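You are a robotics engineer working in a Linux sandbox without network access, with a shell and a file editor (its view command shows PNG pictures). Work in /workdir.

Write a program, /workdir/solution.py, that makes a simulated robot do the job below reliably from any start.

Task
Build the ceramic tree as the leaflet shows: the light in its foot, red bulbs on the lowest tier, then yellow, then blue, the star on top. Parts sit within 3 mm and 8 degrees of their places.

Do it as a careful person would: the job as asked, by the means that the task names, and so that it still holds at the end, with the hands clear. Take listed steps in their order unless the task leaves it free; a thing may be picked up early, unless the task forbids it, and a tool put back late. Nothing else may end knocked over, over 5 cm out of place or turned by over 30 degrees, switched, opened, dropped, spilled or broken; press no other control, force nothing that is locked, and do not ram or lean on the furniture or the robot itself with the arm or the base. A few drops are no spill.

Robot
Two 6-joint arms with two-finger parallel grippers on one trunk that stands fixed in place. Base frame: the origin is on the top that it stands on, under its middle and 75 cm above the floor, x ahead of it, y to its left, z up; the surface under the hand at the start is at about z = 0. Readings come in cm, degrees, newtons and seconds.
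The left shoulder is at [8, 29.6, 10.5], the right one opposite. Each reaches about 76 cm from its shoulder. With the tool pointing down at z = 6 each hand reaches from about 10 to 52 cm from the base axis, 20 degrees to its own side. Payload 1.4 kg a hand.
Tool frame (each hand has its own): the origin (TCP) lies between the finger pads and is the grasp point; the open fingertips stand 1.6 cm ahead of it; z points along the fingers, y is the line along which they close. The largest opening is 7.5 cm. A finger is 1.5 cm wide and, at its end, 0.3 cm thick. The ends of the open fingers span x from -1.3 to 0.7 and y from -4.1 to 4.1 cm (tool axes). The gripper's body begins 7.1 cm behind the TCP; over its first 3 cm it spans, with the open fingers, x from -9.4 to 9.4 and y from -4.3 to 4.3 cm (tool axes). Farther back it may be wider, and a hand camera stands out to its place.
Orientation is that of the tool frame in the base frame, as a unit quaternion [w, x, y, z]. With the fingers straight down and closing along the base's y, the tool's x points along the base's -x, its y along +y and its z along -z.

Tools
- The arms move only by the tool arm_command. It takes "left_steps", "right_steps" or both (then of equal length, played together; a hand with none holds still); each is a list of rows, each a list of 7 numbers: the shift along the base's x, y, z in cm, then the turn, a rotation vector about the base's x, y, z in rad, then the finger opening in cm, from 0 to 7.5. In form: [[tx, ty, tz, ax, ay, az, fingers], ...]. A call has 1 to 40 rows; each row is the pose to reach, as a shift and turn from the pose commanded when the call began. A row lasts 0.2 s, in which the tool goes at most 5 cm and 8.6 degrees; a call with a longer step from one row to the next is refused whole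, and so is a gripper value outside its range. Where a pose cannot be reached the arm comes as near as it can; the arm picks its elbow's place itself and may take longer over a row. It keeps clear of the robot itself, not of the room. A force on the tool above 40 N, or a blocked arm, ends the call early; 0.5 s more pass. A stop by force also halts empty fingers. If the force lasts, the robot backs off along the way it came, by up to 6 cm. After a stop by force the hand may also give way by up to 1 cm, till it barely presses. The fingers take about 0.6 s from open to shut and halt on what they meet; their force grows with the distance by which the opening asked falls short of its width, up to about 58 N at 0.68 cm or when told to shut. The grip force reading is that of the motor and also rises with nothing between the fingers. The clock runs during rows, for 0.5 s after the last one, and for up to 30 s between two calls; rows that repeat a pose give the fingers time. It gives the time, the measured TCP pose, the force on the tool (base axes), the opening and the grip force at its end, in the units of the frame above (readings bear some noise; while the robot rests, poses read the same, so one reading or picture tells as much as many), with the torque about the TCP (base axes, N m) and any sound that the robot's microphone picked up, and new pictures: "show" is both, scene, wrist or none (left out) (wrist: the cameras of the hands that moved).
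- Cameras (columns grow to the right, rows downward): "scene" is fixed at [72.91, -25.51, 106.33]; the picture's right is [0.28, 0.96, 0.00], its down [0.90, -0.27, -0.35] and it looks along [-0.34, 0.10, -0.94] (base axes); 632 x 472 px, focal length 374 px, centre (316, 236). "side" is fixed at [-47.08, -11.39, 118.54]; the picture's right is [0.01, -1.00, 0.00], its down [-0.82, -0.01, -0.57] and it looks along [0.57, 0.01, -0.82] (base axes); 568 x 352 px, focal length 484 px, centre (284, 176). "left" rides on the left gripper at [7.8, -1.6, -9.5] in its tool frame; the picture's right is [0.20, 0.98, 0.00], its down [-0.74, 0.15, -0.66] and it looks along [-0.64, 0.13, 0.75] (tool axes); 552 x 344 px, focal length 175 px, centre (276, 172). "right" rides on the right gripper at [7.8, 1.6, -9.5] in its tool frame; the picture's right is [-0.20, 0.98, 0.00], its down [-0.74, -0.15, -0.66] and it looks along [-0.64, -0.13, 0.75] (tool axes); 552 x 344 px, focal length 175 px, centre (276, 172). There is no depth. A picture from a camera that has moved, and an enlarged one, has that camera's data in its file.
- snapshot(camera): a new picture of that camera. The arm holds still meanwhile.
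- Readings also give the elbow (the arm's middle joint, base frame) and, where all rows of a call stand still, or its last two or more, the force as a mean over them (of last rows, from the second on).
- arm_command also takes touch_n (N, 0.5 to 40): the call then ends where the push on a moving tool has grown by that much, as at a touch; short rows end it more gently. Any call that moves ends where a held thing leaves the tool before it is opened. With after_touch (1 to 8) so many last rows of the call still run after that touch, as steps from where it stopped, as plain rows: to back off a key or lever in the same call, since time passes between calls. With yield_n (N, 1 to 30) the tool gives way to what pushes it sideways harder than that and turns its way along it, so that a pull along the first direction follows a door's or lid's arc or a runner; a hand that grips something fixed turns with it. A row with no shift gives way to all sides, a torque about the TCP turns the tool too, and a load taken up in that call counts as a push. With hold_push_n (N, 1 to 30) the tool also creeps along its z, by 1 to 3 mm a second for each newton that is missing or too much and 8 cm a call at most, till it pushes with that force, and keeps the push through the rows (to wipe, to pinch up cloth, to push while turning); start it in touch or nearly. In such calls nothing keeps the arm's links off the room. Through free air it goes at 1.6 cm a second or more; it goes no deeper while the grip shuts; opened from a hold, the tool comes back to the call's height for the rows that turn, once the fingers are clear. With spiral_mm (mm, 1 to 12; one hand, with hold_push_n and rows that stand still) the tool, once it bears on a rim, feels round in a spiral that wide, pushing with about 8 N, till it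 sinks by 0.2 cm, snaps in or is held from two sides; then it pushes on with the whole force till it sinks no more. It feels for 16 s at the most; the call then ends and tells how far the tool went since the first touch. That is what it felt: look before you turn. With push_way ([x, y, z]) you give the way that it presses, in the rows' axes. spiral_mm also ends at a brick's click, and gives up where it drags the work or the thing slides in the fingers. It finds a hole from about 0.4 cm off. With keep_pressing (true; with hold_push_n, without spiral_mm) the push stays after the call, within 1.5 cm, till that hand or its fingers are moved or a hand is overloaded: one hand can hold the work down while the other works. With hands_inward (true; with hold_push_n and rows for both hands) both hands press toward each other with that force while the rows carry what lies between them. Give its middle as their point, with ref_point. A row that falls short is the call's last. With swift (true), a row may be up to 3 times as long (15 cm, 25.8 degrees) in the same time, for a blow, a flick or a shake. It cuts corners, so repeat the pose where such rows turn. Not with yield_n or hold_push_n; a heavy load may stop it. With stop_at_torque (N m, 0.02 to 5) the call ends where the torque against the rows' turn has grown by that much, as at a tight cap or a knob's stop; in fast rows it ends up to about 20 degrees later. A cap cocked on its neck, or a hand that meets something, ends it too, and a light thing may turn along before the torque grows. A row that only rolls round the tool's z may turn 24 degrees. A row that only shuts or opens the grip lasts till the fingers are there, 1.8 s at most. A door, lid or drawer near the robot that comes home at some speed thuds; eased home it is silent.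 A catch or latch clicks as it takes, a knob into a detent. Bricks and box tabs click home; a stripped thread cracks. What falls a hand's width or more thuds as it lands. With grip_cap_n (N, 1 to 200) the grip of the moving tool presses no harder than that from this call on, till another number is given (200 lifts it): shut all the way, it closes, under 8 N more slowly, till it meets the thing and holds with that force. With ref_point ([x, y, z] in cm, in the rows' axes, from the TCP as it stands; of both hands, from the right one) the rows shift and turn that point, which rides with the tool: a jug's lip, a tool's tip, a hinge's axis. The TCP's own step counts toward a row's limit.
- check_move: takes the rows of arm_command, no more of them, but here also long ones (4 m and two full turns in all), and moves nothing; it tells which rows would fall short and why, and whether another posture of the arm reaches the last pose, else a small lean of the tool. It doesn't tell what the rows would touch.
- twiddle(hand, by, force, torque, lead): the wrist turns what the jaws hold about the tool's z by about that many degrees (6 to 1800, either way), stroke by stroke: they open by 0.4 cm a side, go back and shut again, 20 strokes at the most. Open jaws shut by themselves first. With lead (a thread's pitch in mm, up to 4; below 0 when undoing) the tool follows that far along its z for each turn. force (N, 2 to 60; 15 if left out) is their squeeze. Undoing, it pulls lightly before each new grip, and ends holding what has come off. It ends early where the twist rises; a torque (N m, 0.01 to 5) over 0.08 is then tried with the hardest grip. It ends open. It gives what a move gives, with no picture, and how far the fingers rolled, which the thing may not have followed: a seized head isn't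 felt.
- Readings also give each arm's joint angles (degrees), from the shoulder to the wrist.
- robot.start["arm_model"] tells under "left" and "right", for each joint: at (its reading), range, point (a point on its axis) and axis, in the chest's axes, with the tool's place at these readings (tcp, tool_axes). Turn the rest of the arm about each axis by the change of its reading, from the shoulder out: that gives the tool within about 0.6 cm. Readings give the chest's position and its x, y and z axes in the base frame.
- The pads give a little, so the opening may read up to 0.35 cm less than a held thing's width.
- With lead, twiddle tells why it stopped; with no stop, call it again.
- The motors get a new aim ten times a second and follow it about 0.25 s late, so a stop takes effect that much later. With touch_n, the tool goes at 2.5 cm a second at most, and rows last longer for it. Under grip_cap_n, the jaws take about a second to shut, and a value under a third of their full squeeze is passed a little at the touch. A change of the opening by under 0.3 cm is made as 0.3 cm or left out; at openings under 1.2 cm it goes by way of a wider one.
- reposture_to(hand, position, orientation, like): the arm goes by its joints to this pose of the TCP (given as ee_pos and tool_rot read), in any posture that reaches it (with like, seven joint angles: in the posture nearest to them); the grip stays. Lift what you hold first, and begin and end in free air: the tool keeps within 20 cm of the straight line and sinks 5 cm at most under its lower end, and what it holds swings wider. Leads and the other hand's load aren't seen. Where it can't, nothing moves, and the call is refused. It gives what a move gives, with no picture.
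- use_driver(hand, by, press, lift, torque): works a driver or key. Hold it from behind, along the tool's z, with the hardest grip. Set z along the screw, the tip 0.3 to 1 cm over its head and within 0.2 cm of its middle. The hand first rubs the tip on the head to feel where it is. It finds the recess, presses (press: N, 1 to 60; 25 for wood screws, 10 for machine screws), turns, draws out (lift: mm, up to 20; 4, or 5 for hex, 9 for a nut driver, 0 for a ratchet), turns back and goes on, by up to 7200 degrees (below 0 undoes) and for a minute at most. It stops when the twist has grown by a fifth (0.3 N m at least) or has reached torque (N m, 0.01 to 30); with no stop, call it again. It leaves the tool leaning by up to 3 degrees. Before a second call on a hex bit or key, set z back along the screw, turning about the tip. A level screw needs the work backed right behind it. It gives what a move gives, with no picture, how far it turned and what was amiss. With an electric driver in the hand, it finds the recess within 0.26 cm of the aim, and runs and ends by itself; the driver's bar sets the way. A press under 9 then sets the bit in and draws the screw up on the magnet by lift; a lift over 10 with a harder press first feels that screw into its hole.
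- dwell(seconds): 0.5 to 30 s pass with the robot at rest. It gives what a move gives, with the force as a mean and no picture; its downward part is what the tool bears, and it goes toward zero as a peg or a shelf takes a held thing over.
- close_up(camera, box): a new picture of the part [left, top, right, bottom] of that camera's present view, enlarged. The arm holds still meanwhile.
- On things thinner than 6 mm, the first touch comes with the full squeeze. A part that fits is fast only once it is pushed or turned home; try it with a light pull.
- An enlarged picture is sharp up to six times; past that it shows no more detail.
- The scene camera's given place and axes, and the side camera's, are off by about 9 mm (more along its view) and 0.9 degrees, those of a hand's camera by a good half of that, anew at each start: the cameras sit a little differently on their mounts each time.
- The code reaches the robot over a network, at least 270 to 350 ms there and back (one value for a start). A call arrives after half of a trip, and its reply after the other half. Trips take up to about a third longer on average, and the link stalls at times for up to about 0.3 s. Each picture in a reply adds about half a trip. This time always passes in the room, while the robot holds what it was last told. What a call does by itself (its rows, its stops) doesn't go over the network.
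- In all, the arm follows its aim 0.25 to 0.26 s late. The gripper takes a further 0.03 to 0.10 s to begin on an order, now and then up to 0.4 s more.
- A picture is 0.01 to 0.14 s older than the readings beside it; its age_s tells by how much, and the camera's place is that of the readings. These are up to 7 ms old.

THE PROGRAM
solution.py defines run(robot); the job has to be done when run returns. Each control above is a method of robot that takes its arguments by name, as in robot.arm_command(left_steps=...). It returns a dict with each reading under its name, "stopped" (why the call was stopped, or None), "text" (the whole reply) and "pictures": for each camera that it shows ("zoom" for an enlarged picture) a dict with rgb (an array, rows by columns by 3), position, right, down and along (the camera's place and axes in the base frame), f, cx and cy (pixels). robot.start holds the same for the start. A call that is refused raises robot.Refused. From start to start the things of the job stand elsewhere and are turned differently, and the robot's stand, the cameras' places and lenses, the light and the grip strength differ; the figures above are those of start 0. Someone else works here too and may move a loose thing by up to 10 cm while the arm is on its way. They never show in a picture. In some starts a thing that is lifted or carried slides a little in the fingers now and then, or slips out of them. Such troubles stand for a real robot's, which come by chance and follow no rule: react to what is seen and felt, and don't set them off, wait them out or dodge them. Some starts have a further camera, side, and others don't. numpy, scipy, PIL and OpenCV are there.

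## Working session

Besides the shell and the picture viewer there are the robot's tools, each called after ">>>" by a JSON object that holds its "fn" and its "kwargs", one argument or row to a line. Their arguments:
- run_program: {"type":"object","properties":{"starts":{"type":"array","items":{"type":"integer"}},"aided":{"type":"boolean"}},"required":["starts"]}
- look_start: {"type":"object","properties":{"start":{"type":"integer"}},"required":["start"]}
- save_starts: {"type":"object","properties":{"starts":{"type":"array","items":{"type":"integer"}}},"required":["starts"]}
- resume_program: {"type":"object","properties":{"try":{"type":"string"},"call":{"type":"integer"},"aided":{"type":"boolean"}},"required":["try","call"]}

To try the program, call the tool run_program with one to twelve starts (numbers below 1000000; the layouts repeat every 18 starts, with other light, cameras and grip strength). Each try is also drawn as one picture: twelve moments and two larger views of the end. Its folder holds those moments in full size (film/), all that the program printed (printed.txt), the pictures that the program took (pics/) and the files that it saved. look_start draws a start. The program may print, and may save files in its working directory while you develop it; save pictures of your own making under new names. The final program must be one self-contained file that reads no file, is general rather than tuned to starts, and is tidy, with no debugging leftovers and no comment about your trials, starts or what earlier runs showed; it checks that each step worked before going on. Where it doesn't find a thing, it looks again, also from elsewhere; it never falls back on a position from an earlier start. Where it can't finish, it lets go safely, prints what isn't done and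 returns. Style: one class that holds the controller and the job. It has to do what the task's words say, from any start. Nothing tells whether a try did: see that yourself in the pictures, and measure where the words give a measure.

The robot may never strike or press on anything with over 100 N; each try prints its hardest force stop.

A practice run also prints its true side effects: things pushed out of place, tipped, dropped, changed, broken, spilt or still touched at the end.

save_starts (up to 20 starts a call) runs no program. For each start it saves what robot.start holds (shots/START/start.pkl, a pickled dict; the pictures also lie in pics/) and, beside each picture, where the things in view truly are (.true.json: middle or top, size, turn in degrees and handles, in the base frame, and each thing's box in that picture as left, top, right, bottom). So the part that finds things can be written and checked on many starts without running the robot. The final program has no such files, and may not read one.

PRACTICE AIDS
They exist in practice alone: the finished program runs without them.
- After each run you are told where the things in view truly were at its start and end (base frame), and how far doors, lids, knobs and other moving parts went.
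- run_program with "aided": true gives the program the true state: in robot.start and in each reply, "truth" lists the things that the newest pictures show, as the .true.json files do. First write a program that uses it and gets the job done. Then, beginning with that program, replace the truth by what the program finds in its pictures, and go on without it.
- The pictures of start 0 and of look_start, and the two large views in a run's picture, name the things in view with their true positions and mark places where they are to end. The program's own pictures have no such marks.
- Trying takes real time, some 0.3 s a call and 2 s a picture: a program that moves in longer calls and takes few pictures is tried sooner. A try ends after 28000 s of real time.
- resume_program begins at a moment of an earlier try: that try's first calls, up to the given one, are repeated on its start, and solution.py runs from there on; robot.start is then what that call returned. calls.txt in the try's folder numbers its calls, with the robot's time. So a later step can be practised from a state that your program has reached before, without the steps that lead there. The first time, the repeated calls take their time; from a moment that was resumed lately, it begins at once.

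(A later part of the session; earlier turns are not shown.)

```bash
cd /workdir && ls && wc -l dev/p*.py && cat dev/p1_geom.py dev/p2_things.py
```

```text
dev
mont.py
pics
runs
shots
solution.py
start0
tmp
  362 dev/p1_geom.py
  230 dev/p2_things.py
  213 dev/p3_filter.py
  279 dev/p4_vision.py
  160 dev/p5_motion.py
   96 dev/p6_job.py
   91 dev/p7_plan.py
  146 dev/p8_hands.py
  130 dev/p9_job.py
 1707 total
"""Builds the ceramic tree of the leaflet with two soft arms and their cameras.

Every part is a set of convex solids whose outline is fitted to the pictures.  One
Kalman filter holds the places of the parts together with the errors of the arms and
cameras, so that a held part can be steered into its seat by sight.  Lengths are in cm.
"""
import itertools
from types import SimpleNamespace

import cv2
import numpy as np
from scipy.spatial import ConvexHull
from scipy.spatial.transform import Rotation

DEG = np.pi / 180
Z = np.array([0.0, 0.0, 1.0])


# ---------------------------------------------------------------- rigid motions

def shift(x=0.0, y=0.0, z=0.0):
    """Translations as 4x4 matrices; the arguments may be arrays."""
    place = np.stack(np.broadcast_arrays(x, y, z), -1)
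    out = np.tile(np.eye(4), place.shape[:-1] + (1, 1))
    out[..., :3, 3] = place
    return out


def turn(axis, angle):
    """Rotations about axis 0, 1 or 2 as 4x4 matrices; the angle may be an array."""
    a, b = (axis + 1) % 3, (axis + 2) % 3
    out = np.tile(np.eye(4), np.shape(angle) + (1, 1))
    out[..., a, a] = out[..., b, b] = np.cos(angle)
    out[..., b, a] = np.sin(angle)
    out[..., a, b] = -np.sin(angle)
    return out


def inverse(pose):
    out = pose.copy()
    out[..., :3, :3] = np.swapaxes(pose[..., :3, :3], -1, -2)
    out[..., :3, 3:] = -out[..., :3, :3] @ pose[..., :3, 3:]
    return out


def apply(pose, points):
    """Points (n, 3) carried by one pose or by each of many."""
    return np.asarray(points, float) @ np.swapaxes(pose[..., :3, :3], -1, -2) + pose[..., None, :3, 3]


def motion(twist):
    """The pose of a rotation vector followed by a translation."""
    out = shift(*twist[3:])
    out[:3, :3] = Rotation.from_rotvec(twist[:3]).as_matrix()
    return out


def twist_of(pose):
    return np.r_[Rotation.from_matrix(pose[:3, :3]).as_rotvec(), pose[:3, 3]]


def adjoint(pose):
    """Carries a twist from the pose's own frame into the outer one."""
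    out = np.kron(np.eye(2), pose[:3, :3])
    out[3:, :3] = np.cross(pose[:3, 3], pose[:3, :3].T).T
    return out


def length(vectors):
    return np.linalg.norm(vectors, axis=-1)


def wrap(angle, period=2 * np.pi):
    return (angle + period / 2) % period - period / 2


def yaw_of(pose):
    return np.arctan2(pose[..., 1, 0], pose[..., 0, 0])


def attitude(heading, tilt):
    """The tool pointing down, then tilted toward the heading; its camera trails behind."""
    return turn(2, heading) @ turn(1, np.pi - np.asarray(tilt))


# ---------------------------------------------------------------- arm kinematics

UPPER_ARM, FOREARM, FOREARM_RISE, WRIST = 26.4, 24.5, 6.0, 7.4
SHOULDER, FLANGE = (2.0, 0.0, 10.5), (16.63, 0.0, -4.4)
JOINT_RANGE = np.array([[-145, -60, 14.5, -88, -88, -118], [145, 118, 160, 88, 88, 118]]) * DEG
JOINT_AXES = ((2, 1), (1, 1), (1, 1), (1, 1), (2, -1), (0, 1))
JOINT_LAG = np.array([0.2, 0.38, 0.46, 0.32, 0.27, 0.26]) * DEG


def links(base, joints):
    """Frames of the six joints and of the tool, shaped (..., 7, 4, 4)."""
    steps = (shift(*base), shift(*SHOULDER), shift(z=UPPER_ARM) @ turn(1, -np.pi / 2),
             shift(FOREARM, 0, FOREARM_RISE), shift(WRIST), shift())
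    frames, frame = [], np.eye(4)
    for k, (step, (axis, sign)) in enumerate(zip(steps, JOINT_AXES)):
        frame = frame @ step @ turn(axis, sign * joints[..., k])
        frames.append(frame)
    frames.append(frame @ shift(*FLANGE) @ turn(1, np.pi / 2))
    return np.stack(frames, -3)


def tool_pose(base, joints):
    return links(base, joints)[..., 6, :, :]


def solve_joints(base, pose):
    """Elbow-up joint angles for tool poses; a pose out of reach gives a straight elbow."""
    flange = pose @ turn(1, -np.pi / 2) @ inverse(shift(*FLANGE))
    centre = flange[..., :3, 3] - base
    swing = np.arctan2(centre[..., 1], centre[..., 0])
    local = turn(2, -swing) @ flange
    side = -np.arcsin(np.clip(local[..., 1, 0], -1, 1))
    pitch = np.arctan2(-local[..., 2, 0], local[..., 0, 0])
    rest = turn(2, side) @ turn(1, -pitch) @ local
    out = length(centre[..., :2]) - WRIST * np.cos(pitch) - SHOULDER[0]
    up = centre[..., 2] + WRIST * np.sin(pitch) - SHOULDER[2]
    span, lower = np.hypot(out, up), np.hypot(FOREARM, FOREARM_RISE)

    def corner(a, b, opposite):
        return np.arccos(np.clip((a * a + b * b - opposite * opposite) / (2 * a * b), -1, 1))

    shoulder = np.arctan2(out, up) - corner(UPPER_ARM, span, lower)
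    elbow = np.pi - corner(UPPER_ARM, lower, span) + np.arctan2(FOREARM_RISE, FOREARM)
    wrist = wrap(pitch - shoulder - elbow + np.pi / 2)
    return np.stack([swing, shoulder, elbow, wrist, side, np.arctan2(rest[..., 2, 1], rest[..., 1, 1])], -1)


def joint_margin(joints):
    return np.minimum(joints - JOINT_RANGE[0], JOINT_RANGE[1] - joints).min(-1)


def spaced(base, path, step, angle):
    """Joint angles along a path such that the tool goes at most step cm and that angle between two."""
    run = np.r_[0, np.cumsum(abs(np.diff(path, axis=0)).max(1) + 1e-9)]
    marks = np.linspace(0, run[-1], 20 + int(run[-1] / (2 * DEG)))
    poses = tool_pose(base, np.stack([np.interp(marks, run, column) for column in np.transpose(path)], 1))
    moves = inverse(poses[:-1]) @ poses[1:]
    effort = np.maximum(length(moves[:, :3, 3]) / step, Rotation.from_matrix(moves[:, :3, :3]).magnitude() / angle)
    effort = np.r_[0, np.cumsum(effort + 1e-9)]
    marks = np.interp(np.linspace(0, effort[-1], int(effort[-1]) + 2), effort, marks)
    return np.stack([np.interp(marks, run, column) for column in np.transpose(path)], 1)


# ---------------------------------------------------------------- convex solids

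def solid(corners, paint=None, blur=0.02, axis=None):
    """The hull of some corners.  A painted solid's outline is tracked, true to within blur.

    axis is the (x, y) of the upright line about which a round solid looks the same when turned.
    """
    corners = np.asarray(corners, float)
    centre = (corners.min(0) + corners.max(0)) / 2
    planes = np.unique(ConvexHull(corners).equations.round(5), axis=0)
    return SimpleNamespace(corners=corners, planes=planes, centre=centre, paint=paint, blur=blur, axis=axis,
                           radius=length(corners - centre).max())


def lathe(profile, paint=None, blur=0.02, at=(0.0, 0.0), sides=28):
    """A solid of revolution about z from (radius, height) pairs."""
    angles = (np.arange(sides) + 0.5) * 2 * np.pi / sides
    grow = np.sqrt(2) if sides == 4 else 1 + (np.pi / sides) ** 2 / 3
    return solid([(at[0] + r * grow * np.cos(a), at[1] + r * grow * np.sin(a), z)
                  for r, z in profile for a in angles], paint, blur, None if sides == 4 else at)


def disc(radius, z, paint, blur=0.02, **shape):
    return lathe([(radius, z - 0.01), (radius, z)], paint, blur, **shape)


def box(xs, ys, zs, paint=None, blur=0.02):
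    return solid(list(itertools.product(xs, ys, zs)), paint, blur)


def rod(start, end, radius):
    cube = np.array(list(itertools.product((-0.6, 0.6), repeat=3)))
    ball = radius * np.vstack([cube, np.eye(3), -np.eye(3)])
    return solid(np.vstack([ball + start, ball + end]))


def cast(eye, rays, scene):
    """How far along each ray the first solid of the scene [(pose, solids)] lies, and its paint."""
    depth, paint = np.full(len(rays), np.inf), np.full(len(rays), '', object)
    units = rays / length(rays)[:, None]
    for pose, solids in scene:
        origin, local = (eye - pose[:3, 3]) @ pose[:3, :3], units @ pose[:3, :3]
        for piece in solids:
            toward = piece.centre - origin
            near = np.flatnonzero(toward @ toward - (local @ toward) ** 2 < piece.radius ** 2)
            if not len(near):
                continue
            slope = local[near] @ piece.planes[:, :3].T
            reach = -(piece.planes[:, :3] @ origin + piece.planes[:, 3]) / np.where(slope == 0, 1e-12, slope)
            enter = np.where(slope < 0, reach, -np.inf).max(1)
            hit = (enter > 0) & (enter < np.where(slope < 0, np.inf, reach).min(1)) & (enter < depth[near])
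            depth[near[hit]], paint[near[hit]] = enter[hit], piece.paint
    return depth, paint


# ---------------------------------------------------------------- outlines in pictures

# Weights on red, green and blue that make a paint brighter than what lies around it.
PAINTS = {'red': (1.0, -1.25, 0.0), 'yellow': (0.5, 0.4, -1.5), 'blue': (-0.7, -0.3, 1.1),
          'green': (-1.2, 1.2, 0.0), 'white': (0.0, 0.0, 1.0), 'dark': (-0.45, -0.35, -0.2),
          'grey': (-1.2, 0.0, 1.6), 'crease': (0.6, 0.9, 0.5), 'finger': (-0.45, -0.35, -0.2)}
# Pixels by which a glossy paint's edge shows inside its true outline.
SHEEN = {'red': 0.5, 'yellow': 0.5, 'blue': 0.35, 'dark': 0.35, 'white': -0.1}


def project(picture, points):
    """Pixels of points given in the camera's frame."""
    return picture['f'] * points[..., :2] / np.maximum(points[..., 2:], 1e-3) + (picture['cx'], picture['cy'])


def unproject(picture, pixels):
    flat = (np.asarray(pixels, float) - (picture['cx'], picture['cy'])) / picture['f']
    return np.concatenate([flat, np.ones_like(flat[..., :1])], -1)


def in_frame(picture, pixels, border=0.0):
    size = np.array(picture['rgb'].shape[1::-1])
    return ((pixels > border) & (pixels < size - border)).all(-1)


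def sample(image, pixels):
    """Bilinear look-up at an (n, m, 2) array of pixels."""
    return cv2.remap(image, (pixels - 0.5).astype(np.float32), None, cv2.INTER_LINEAR,
                     borderMode=cv2.BORDER_REPLICATE)


def outline(picture, pose, solids, scene):
    """The visible outline of painted solids at a pose; pose and scene are in the camera's frame."""
    rows = []
    for number, piece in enumerate(solids):
        corners = apply(pose, piece.corners)
        if piece.paint is None or corners[:, 2].min() < 1:
            continue
        pixels = project(picture, corners)
        first = cv2.convexHull(pixels.astype(np.float32), returnPoints=False)[:, 0]
        second = np.roll(first, -1)
        sides = pixels[second] - pixels[first]
        run = np.r_[0, np.cumsum(length(sides))]
        count = int(np.clip(run[-1] / 5, 8, 70))
        along = (np.arange(count) + 0.5) * run[-1] / count
        k = np.searchsorted(run, along) - 1
        share = (along - run[k]) / (run[k + 1] - run[k])
        point = piece.corners[first[k]] + share[:, None] * (piece.corners[second[k]] - piece.corners[first[k]])
        normal = sides[k, ::-1] * (1, -1) / length(sides[k])[:, None]
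        lever = point[:, :2] if piece.axis is None else np.tile(piece.axis, (count, 1))
        rows.append(np.c_[point, normal, np.full(count, number), lever])
    rows = np.vstack(rows) if rows else np.empty((0, 8))
    paint = np.array([piece.paint for piece in solids], object)[rows[:, 5].astype(int)]
    points = apply(pose, rows[:, :3])
    pixels = project(picture, points)
    beside = pixels + rows[:, 3:5] * np.maximum(1.0, 0.06 * picture['f'] / points[:, 2:])
    depth, behind = cast(np.zeros(3), unproject(picture, beside), scene + [(pose, solids)])
    free = depth - length(points) > np.where(behind == 'finger', 1.0, -0.25)
    keep = in_frame(picture, pixels, 3) & free & ((behind != paint) | (paint == 'crease'))
    rows, paint = rows[keep], paint[keep]
    return SimpleNamespace(points=rows[:, :3], normals=rows[:, 3:5], levers=rows[:, 6:], pixels=pixels[keep],
                           paint=paint, scale=picture['f'] / points[keep, 2], unsigned=paint == 'crease',
                           blur=np.array([piece.blur for piece in solids])[rows[:, 5].astype(int)],
                           weights=np.array([PAINTS[p] for p in paint]).reshape(-1, 3))


def find_edges(image, edge, reach):
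    """For each outline point the offset in pixels of the best step along its normal, and its height."""
    steps = np.arange(-np.ceil(reach.max()) - 2, np.ceil(reach.max()) + 2.1, 0.5)
    along = edge.normals[:, ::-1] * (1, -1)
    places = edge.pixels[:, None] + edge.normals[:, None] * steps[:, None]
    colours = sum(sample(image, places + side * along[:, None]) for side in (-1, 0, 1)) / 3
    profile = np.einsum('nkc,nc->nk', colours, edge.weights)
    fall = profile[:, :-4] - profile[:, 4:]
    fall[edge.unsigned] = abs(fall[edge.unsigned])
    steps = steps[2:-2]
    peak = (fall[:, 1:-1] >= fall[:, :-2]) & (fall[:, 1:-1] >= fall[:, 2:])
    best = (np.sqrt(np.maximum(fall[:, 1:-1], 0)) * peak
            * np.exp(-0.7 * (steps[1:-1] / reach[:, None]) ** 2)).argmax(1) + 1
    before, height, after = (fall[np.arange(len(best)), best + k] for k in (-1, 0, 1))
    fine = np.clip(0.5 * (before - after) / np.minimum(before - 2 * height + after, -1e-6), -0.5, 0.5)
    return steps[best] + 0.5 * fine + [SHEEN.get(paint, 0) for paint in edge.paint], height


def edge_rates(picture, pose, edge, directions=None):
    """Pixels by which each outline point moves along its normal per unit twist of the body."""
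    directions = edge.normals if directions is None else np.tile(directions, (len(edge.points), 1))
    points = apply(pose, edge.points)
    pull = np.c_[directions, -(directions * points[:, :2]).sum(1) / points[:, 2]] * edge.scale[:, None]
    pull = pull @ pose[:3, :3]
    spin = edge.levers[:, 0] * pull[:, 1] - edge.levers[:, 1] * pull[:, 0]
    return np.c_[np.cross(edge.points, pull)[:, :2], spin, pull]


def sweep_outline(picture, pose, spread, solids, scene, planes):
    """Tries poses on a grid within the spread (a covariance); gives the best and its score.

    planes keeps the smoothed colour planes of the picture from one call to the next.
    """
    edge = outline(picture, pose, solids, scene)
    if len(edge.points) < 10:
        return pose, 0.0
    values, vectors = np.linalg.eigh(spread)
    root = vectors * np.sqrt(np.maximum(values, 0))
    flow = np.stack([edge_rates(picture, pose, edge, way) @ root for way in np.eye(2)], 1)
    values, vectors = np.linalg.eigh(np.einsum('nia,nib->ab', flow, flow) / len(flow))
    root, flow, sigma = root @ vectors, flow @ vectors, np.sqrt(np.maximum(values, 1e-9))
    finest = 1.4 ** np.round(np.log(max(1.0, 0.13 * edge.scale.mean())) / np.log(1.4))
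    centre, limits = np.zeros(6), np.where(sigma > 0.1 * sigma[-1], 3.6 * sigma, 0)
    while True:
        step = finest
        while np.prod(2 * np.floor(limits / step) + 1) > 5000:
            step *= 1.4
        counts = (limits / step).astype(int)
        grid = centre + (np.indices(2 * counts + 1).reshape(6, -1).T - counts) * step / sigma
        grid = grid[(grid ** 2).sum(1) < max(14, centre @ centre + 1)]
        total, count = np.zeros(len(grid)), 6.0
        for paint in set(edge.paint):
< truncated lines 342-345 >
...atnonzero(edge.paint == paint)
            some = some[::1 + len(some) // 60]
            places = edge.pixels[some, None] + np.swapaxes(flow[some] @ grid.T, 1, 2)
            inner, outer = (sample(planes[paint, step], places + side * step * edge.normals[some, None])
                            for side in (-1.4, 1.4))
            total += np.tanh((abs(inner - outer) if paint == 'crease' else inner - outer) / 50).sum(0)
            count += len(some)
        score = total / count - 0.01 * (grid ** 2).sum(1)
        centre, limits = grid[score.argmax()], np.minimum(limits, 1.2 * step)
        if step == finest:
            return pose @ motion(root @ centre), score.max()


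def fit_outline(picture, pose, expected, spread, solids, scene):
    """Refines a pose on the picture's edges, held by a prior (expected pose, covariance).

    Gives the pose, the picture's information matrix on it, the share of the outline that
    met an edge and the number of outline points; None where too little of it is in view.
    """
    image = cv2.GaussianBlur(picture['rgb'].astype(np.float32), (0, 0), 0.6)
    for width in (0.3, 0.18, 0.1, 0.06):
        edge = outline(picture, pose, solids, scene)
        if len(edge.points) < 10:
            return None
        noise = np.hypot(0.35, edge.blur * edge.scale)
        reach = 1.0 + np.hypot(width, 2 * edge.blur) * edge.scale
        offsets, height = find_edges(image, edge, reach)
        rates, start = edge_rates(picture, pose, edge), twist_of(inverse(expected) @ pose)
        step = np.zeros(6)
        for tolerance in (reach / 2, reach / 4 + noise, 1.5 * noise, 1.5 * noise):
            weight = np.clip(height / 20, 0, 1) / noise ** 2 / (1 + ((offsets - rates @ step) / tolerance) ** 2) ** 2
            information = 0.25 * (rates.T * weight) @ rates
            pull = 0.25 * (rates.T * weight) @ (offsets + rates @ start)
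            step = spread @ np.linalg.solve(np.eye(6) + information @ spread, pull) - start
        pose = pose @ motion(step)
    met = (abs(offsets - rates @ step) < 2.5 * noise) & (height > 10)
    return SimpleNamespace(pose=pose, information=information, count=len(met),
                           share=np.average(met, weights=np.where(edge.unsigned, 0.4, 1.0)))


def colour_masks(rgb):
    """Where each of the parts' colours shows."""
    red, green, blue = cv2.split(cv2.GaussianBlur(rgb.astype(np.float32), (0, 0), 0.7))
    return {'green': (green > 1.06 * red + 2) & (green > blue),
            'white': (blue > 0.78 * red) & (blue > 100) & (red > 0.95 * green),
            'yellow': (blue < 0.45 * green) & (green > 0.62 * red) & (red > 80),
            'red': (red > 1.75 * green) & (red > 75),
            'blue': (blue > 1.25 * red + 4) & (blue > 1.1 * green + 4)}


def white_balance(rgb):
    """Gains that give the table's wood its usual colour."""
    pixels = rgb.reshape(-1, 3)[::7].astype(float)
    wood = pixels[(pixels[:, 0] > 1.12 * pixels[:, 1]) & (pixels[:, 0] > 1.5 * pixels[:, 2]) & (pixels[:, 0] > 80)]
    return (190, 158, 111) / np.median(wood, 0) if len(wood) > 500 else np.ones(3)


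def blobs(mask):
    """The convex outlines of a mask's patches, largest first."""
    closed = cv2.morphologyEx(mask.astype(np.uint8), cv2.MORPH_CLOSE, np.ones((3, 3)))
    _, labels, stats, _ = cv2.connectedComponentsWithStats(closed)
    for label in 1 + np.argsort(-stats[1:, 4])[:40]:
        left, top, width, height, area = stats[label]
        if area >= 14:
            inside = np.argwhere(labels[top:top + height, left:left + width] == label)[:, ::-1] + (left, top)
            yield hull_of((hull_of(inside)[:, None] + [(0, 0.5), (1, 0.5), (0.5, 0), (0.5, 1)]).reshape(-1, 2))


def hull_of(pixels):
    return cv2.convexHull(np.float32(pixels))[:, 0]


def middle_of(hull):
    moments = cv2.moments(hull)
    return np.float32([moments['m10'], moments['m01']]) / max(moments['m00'], 1e-9)


def likeness(first, second):
    """The overlap of two convex outlines laid middle on middle, from 0 to 1."""
    common = cv2.intersectConvexConvex(first - middle_of(first), second - middle_of(second))[0]
    return common / (cv2.contourArea(first) + cv2.contourArea(second) - common)


# ---------------------------------------------------------------- the things

SPIGOT, SOCKET_TOP, PEG, BOARD_TOP = 1.6, 1.76, 1.07, 1.7
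WALL, TABLE_DEPTH = 21.0, 80.0
GAPE = 1.6
QUARTER = np.pi / 2
TURNS = np.arange(24) * np.pi / 12
LYING = shift(z=0.6) @ turn(1, QUARTER) @ shift(z=-1.8)


def model(solids, colour=None, **traits):
    """A kind of thing.  Traits of a part: the height of the fingertips on it (grip), its width
    and the force there, how deep it goes into its seat, the turn after which it looks the same
    (period), and how many such turns have to be tried till it fits (keys).  Its bulk is the size
    of the marks by which it is known in a picture."""
    corners = np.vstack([piece.corners for piece in solids])
    tinted = [piece.corners for piece in solids if piece.paint in (colour, 'crease' if colour == 'green' else 'grey')]
    traits = {'period': 0, 'keys': 1, 'parting': GAPE, 'pegged': False, 'seats': {}, 'rests': shift()[None], **traits}
    radius = length(corners[:, :2]).max()
    return SimpleNamespace(solids=solids, corners=corners, colour=colour, tinted=np.vstack(tinted) if colour else None,
                           height=corners[:, 2].max(), radius=radius, bulk=radius if colour else 0.3, **traits)


def spigot(half, foot):
    top = foot + SPIGOT
    return [lathe([(half, foot), (half, top - 0.25), (half - 0.25, top)], 'crease', 0.05, sides=4),
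            disc(half + 0.03, top - 0.28, 'crease', 0.05, sides=4)]


def tier(profile, half, ring, phase, bulb_kind, next_kind):
    top = profile[-1][1]
    places = ring * np.c_[np.cos(phase + TURNS[::6]), np.sin(phase + TURNS[::6])]
    solids = [lathe([(profile[0][0] - 0.35, 0)] + profile, 'green', 0.1)] + spigot(half, top)
    for at in places:
        solids += [lathe([(0.772, 0.26), (0.772, SOCKET_TOP - 0.04), (0.73, SOCKET_TOP - 0.01)], 'white', at=at),
                   disc(0.286, SOCKET_TOP, 'dark', at=at)]
    return model(solids, 'green', grip=top + 0.3, width=2 * half, force=40, depth=SPIGOT, period=QUARTER,
                 rests=turn(2, TURNS[:6]),
                 seats={bulb_kind: shift(*places.T, SOCKET_TOP - PEG), next_kind: shift(z=[top])})


def tip():
    """The tree's tip.  Its sixteen boughs don't tell which way the square socket beneath them is turned."""
    bough = [(middle + r * np.cos(a), r * np.sin(a), z) for a in TURNS[::2]
             for middle, r, z in ((2.5, 0.45, 0), (2.52, 0.51, 0.5), (1.82, 0.4, 1.8))]
    solids = [solid(apply(turn(2, k * QUARTER / 4), bough), 'green', 0.03) for k in range(16)]
    solids += [lathe([(2.5, 0), (1.9, 1.8)]), lathe([(2.18, 1.9), (1.16, 3.47)], 'green', 0.05),
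               lathe([(0.875, 3.47), (0.875, 5.02), (0.8, 5.1)], 'crease'), disc(0.31, 5.11, 'dark')]
    return model(solids, 'green', grip=3.95, width=1.78, force=30, depth=SPIGOT, period=QUARTER / 4, keys=4,
                 seats={'star': shift(z=[4.1])})


def peg(colour):
    return lathe([(0.157, 0), (0.239, 0.17), (0.239, PEG)], colour)


def bulb(colour):
    return model([peg(colour), lathe([(0.59, PEG), (0.6, 2.25), (0.475, 2.85), (0.097, 3.7)], colour, 0.03)], colour,
                 grip=PEG + 0.25, width=1.2, force=20, depth=PEG, parting=0.6, pegged=True,
                 rests=np.concatenate([shift()[None], turn(2, TURNS) @ LYING]))


def star():
    solids = [peg('yellow'), lathe([(0.51, 1.0), (0.51, 2.5)], 'yellow')]
    for angle in np.arange(5) * 72 * DEG:
        kite = [(r * np.sin(angle + side), 3.04 + r * np.cos(angle + side))
                for r, side in ((0, 0), (1.95, 0), (0.91, -36 * DEG), (0.91, 36 * DEG))]
        solids.append(solid([(x, y, z) for x, z in kite for y in (-0.385, 0.385)], 'yellow', 0.03))
    return model(solids, 'yellow', grip=2.65, width=0.8, force=20, depth=1.0, period=np.pi, pegged=True,
                 rests=shift(z=BOARD_TOP - 1.0) @ turn(2, TURNS[:12]))


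def board():
    """The peg board; the star's hole is its origin."""
    holes = np.array([(0, 0)] + list(itertools.product(4.6 + 3.7 * np.arange(4), (-3.7, 0, 3.7))))
    return model([box((-2.6, 18.3), (-5.7, 5.7), (0, BOARD_TOP))]
                 + [disc(0.29, BOARD_TOP + 0.01, 'dark', 0.03, at=at) for at in holes], holes=holes)


def leaflet():
    """The leaning sheet with its green drawings, and the wall behind it."""
    sheet = turn(1, 32 * DEG)
    drawings = np.array([(-5.2, 22.5, 2.1), (-15.1, 21.2, 2.0), (15.1, 13.0, 2.3), (5.0, 12.4, 2.0), (-5.1, 11.8, 2.2),
                         (-15.1, 11.2, 2.0), (15.1, 2.8, 1.9), (-5.1, 4.2, 2.2), (-15.2, 4.5, 3.3)])
    face = apply(sheet, list(itertools.product([0], (-21, 21), (0, 29.7))))
    solids = [solid(np.vstack([face, [(17, -21, 0), (17, 21, 0)]])), box((WALL, 60), (-200, 200), (0, 200))]
    solids += [solid(apply(sheet @ shift(-0.05, y, z) @ turn(1, QUARTER), disc(r, 0, None).corners), 'green', 0.3)
               for y, z, r in drawings]
    paper = list(itertools.product([0], (-19.7, -10.3, 0, 10.3, 19.7), (2.5, 12, 21))) + [(0, 5, 6.5), (0, 5, 24.5)]
    return model(solids, green=apply(sheet, np.c_[np.zeros(9), drawings[:, :2]]), white=apply(sheet, paper),
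                 neither=np.vstack([apply(sheet, [(0, 15, 22)]), [(-2, y, 0) for y in range(-18, 19, 9)]]))


MODELS = {
    'foot': model([lathe([(6.62, 0), (6.62, 1.18)]), lathe([(6.62, 1.18), (4.3, 2.15)], 'white'),
                   lathe([(4.3, 2.15), (3.9, 4.0)], 'dark'), disc(3.9, 4.01, 'crease', 0.05),
                   disc(1.58, 5.61, 'crease', 0.05)] + spigot(2.28, 4.0), 'white',
                  grip=4.3, width=4.56, force=50, depth=0, period=QUARTER,
                  seats={'light': shift(z=[4.4]), 'large tier': shift(z=[4.0])}),
    'light': model([lathe([(1.5, 0), (1.5, 2.08)], 'grey'), disc(1.5, 2.09, 'crease'),
                    lathe([(0.8, 2.08), (0.65, 2.27), (0.1, 2.6)], 'yellow', 0.05)], 'white',
                   grip=1.3, width=3.0, force=25, depth=1.2),
    'large tier': tier([(6.87, 0.36), (5.92, 2.0), (4.42, 4.4)], 1.79, 7.19, QUARTER / 2, 'red bulb', 'medium tier'),
    'medium tier': tier([(5.49, 0.28), (4.76, 1.8), (3.41, 4.0)], 1.39, 5.79, 0, 'yellow bulb', 'small tier'),
    'small tier': tier([(4.19, 0.25), (3.52, 1.8), (2.51, 3.6)], 1.03, 4.49, QUARTER / 2, 'blue bulb', 'tip'),
    'tip': tip(),
    'red bulb': bulb('red'), 'yellow bulb': bulb('yellow'), 'blue bulb': bulb('blue'),
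    'star': star(), 'board': board(), 'leaflet': leaflet()}

# The leaflet's steps: which kind of part goes onto which.
STEPS = [(guest, host) for host in MODELS for guest in MODELS[host].seats]
KIT = ['foot'] + [guest for guest, host in STEPS for _ in MODELS[host].seats[guest]]


# ---------------------------------------------------------------- the robot's shape

# A finger by stations along it: z, x of its front and back edge, thickness.
FINGER = np.array([(1.21, 0.74, -0.28, 0.28), (1.0, 0.72, -0.55, 0.32), (-0.05, 0.7, -1.7, 0.53),
                   (-1.44, 0.74, -2.84, 0.76), (-5.4, 0.73, -6.04, 2.42)])
PINCH = np.array([0.15, 0.0, 0.8])
GRIPPER = [box((-9.4, 0.8), (-4.6, 4.6), (-8.5, -5.4)), rod((-4.4, 0, -9), (-4.4, 0, -19), 3.6)]
LIMBS = [[lathe([(5.0, 0), (5.0, 14)], sides=8)], [rod((0, 0, 0), (0, 0, UPPER_ARM), 4.2)],
         [rod((0, 0, 0), (4, 0, FOREARM_RISE), 4.2), rod((4, 0, FOREARM_RISE), (FOREARM, 0, FOREARM_RISE), 3.8)],
         [rod((0, 0, 0), (WRIST, 0, 0), 4.5)]]
STAND = [lathe([(4.8, 0), (4.8, 5.5)], sides=12), rod((0, 0, 5), (-19, 0, 59), 2.8),
         rod((-16, -4, 68), (-16, 4, 68), 7.0)] + [box((2.4, 9.6), (y - 10, y + 10), (0, 0.6)) for y in (-30, 30)]

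# The arms keep this far from the stand and from each other's base.
KEEP_OUT = STAND + [lathe([(6.0, 0), (6.0, 7.5)], sides=12), rod((0, 0, 5), (-19, 0, 59), 4.0)]
PLINTH = [lathe([(9.5, 0), (9.5, 12)], sides=12)]


def fingers(opening):
    return [solid([(x, side * (opening / 2 + y), z) for z, front, back, thickness in stations
                   for x in (front, back) for y in (0.028 - 0.043 * z, thickness)], 'finger', blur)
            for side in (-1, 1) for stations, blur in ((FINGER[:4], 0.02), (FINGER[3:], 0.05))]


def hand_balls(opening, lens):
    """Balls (x, y, z, radius) that cover the hand, the bulky parts with some room to spare."""
    finger = [(0.6, 1.07, 0.14), (-0.2, 1.07, 0.14), (0.55, 0.55, 0.2), (-0.85, 0.5, 0.2), (0.45, -0.05, 0.27),
              (-1.45, -0.1, 0.27), (0.35, -1.44, 0.4), (-1.05, -1.44, 0.4), (-2.45, -1.44, 0.4), (0.1, -3.0, 0.8),
              (-1.7, -3.2, 0.8), (-3.5, -3.2, 0.8), (-0.2, -4.8, 1.2), (-2.6, -4.8, 1.2), (-5.0, -4.9, 1.2)]
    return np.array([(x, side * (opening / 2 + r), z, r) for x, z, r in finger for side in (-1, 1)]
                    + [(x, y, -7.0, 2.1) for x in (-7.9, -4.4, -0.7) for y in (-3.2, 0, 3.2)]
                    + [(-4.4, 0, z, 4.6) for z in (-10.5, -14, -18)]
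                    + [(*(lens + (0.3, 0, -0.3)), 2.5), (4.0, lens[1] / 2, -10.5, 1.8)])


def limb_balls(frames):
    """Centres of balls of 5.5 cm radius along the upper arm, the forearm and the wrist."""
    return np.concatenate([apply(frames[:, 1], np.outer((12, 19, UPPER_ARM), Z)),
                           apply(frames[:, 2], [(x, 0, FOREARM_RISE) for x in (4, 11, 18, FOREARM)]),
                           frames[:, None, 4, :3, 3]], 1)


def part_balls(part):
    """Balls that fill a part, in its own frame."""
    radius = min(part.radius, 1.2)
    reach = part.radius - radius
    rings = [(r * np.cos(a), r * np.sin(a), radius, radius)
             for r, angles in ((reach, TURNS[::2]), (reach / 2, TURNS[::4])) if r > 0.5 for a in angles]
    return np.array(rings + [(0, 0, z, radius) for z in (radius, part.height - radius)])


def gaps(centres, radii, pose, solids, horizon):
    """For each row of balls the least gap to some solids, up to the horizon."""
    local = apply(inverse(pose), centres)
    least = np.full(local.shape[:-1], float(horizon))
    for piece in solids:
        rough = length(local - piece.centre) - piece.radius - radii
        near = rough < least
        if near.any():
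            exact = (local[near] @ piece.planes[:, :3].T + piece.planes[:, 3]).max(1) - radii[near.nonzero()[-1]]
            least[near] = np.minimum(least[near], np.maximum(rough[near], exact))
    return least.min(-1)


def grasp(part, pose, tilt):
    """The tool's poses on a part at some poses, tilted from the part's axis about the line along which it closes."""
    tips = np.array([(x, 0, z) for z, *edges, _ in FINGER[:3] for x in edges])
    hold = attitude(0, tilt) @ shift(*-PINCH)
    tool = pose @ shift(z=part.grip - apply(hold, tips)[..., 2].min(-1)) @ hold
    floor = apply(pose, part.corners)[..., 2].min(-1) + 0.17
    return shift(z=np.maximum(floor - apply(tool, tips)[..., 2].min(-1), 0)) @ tool
```

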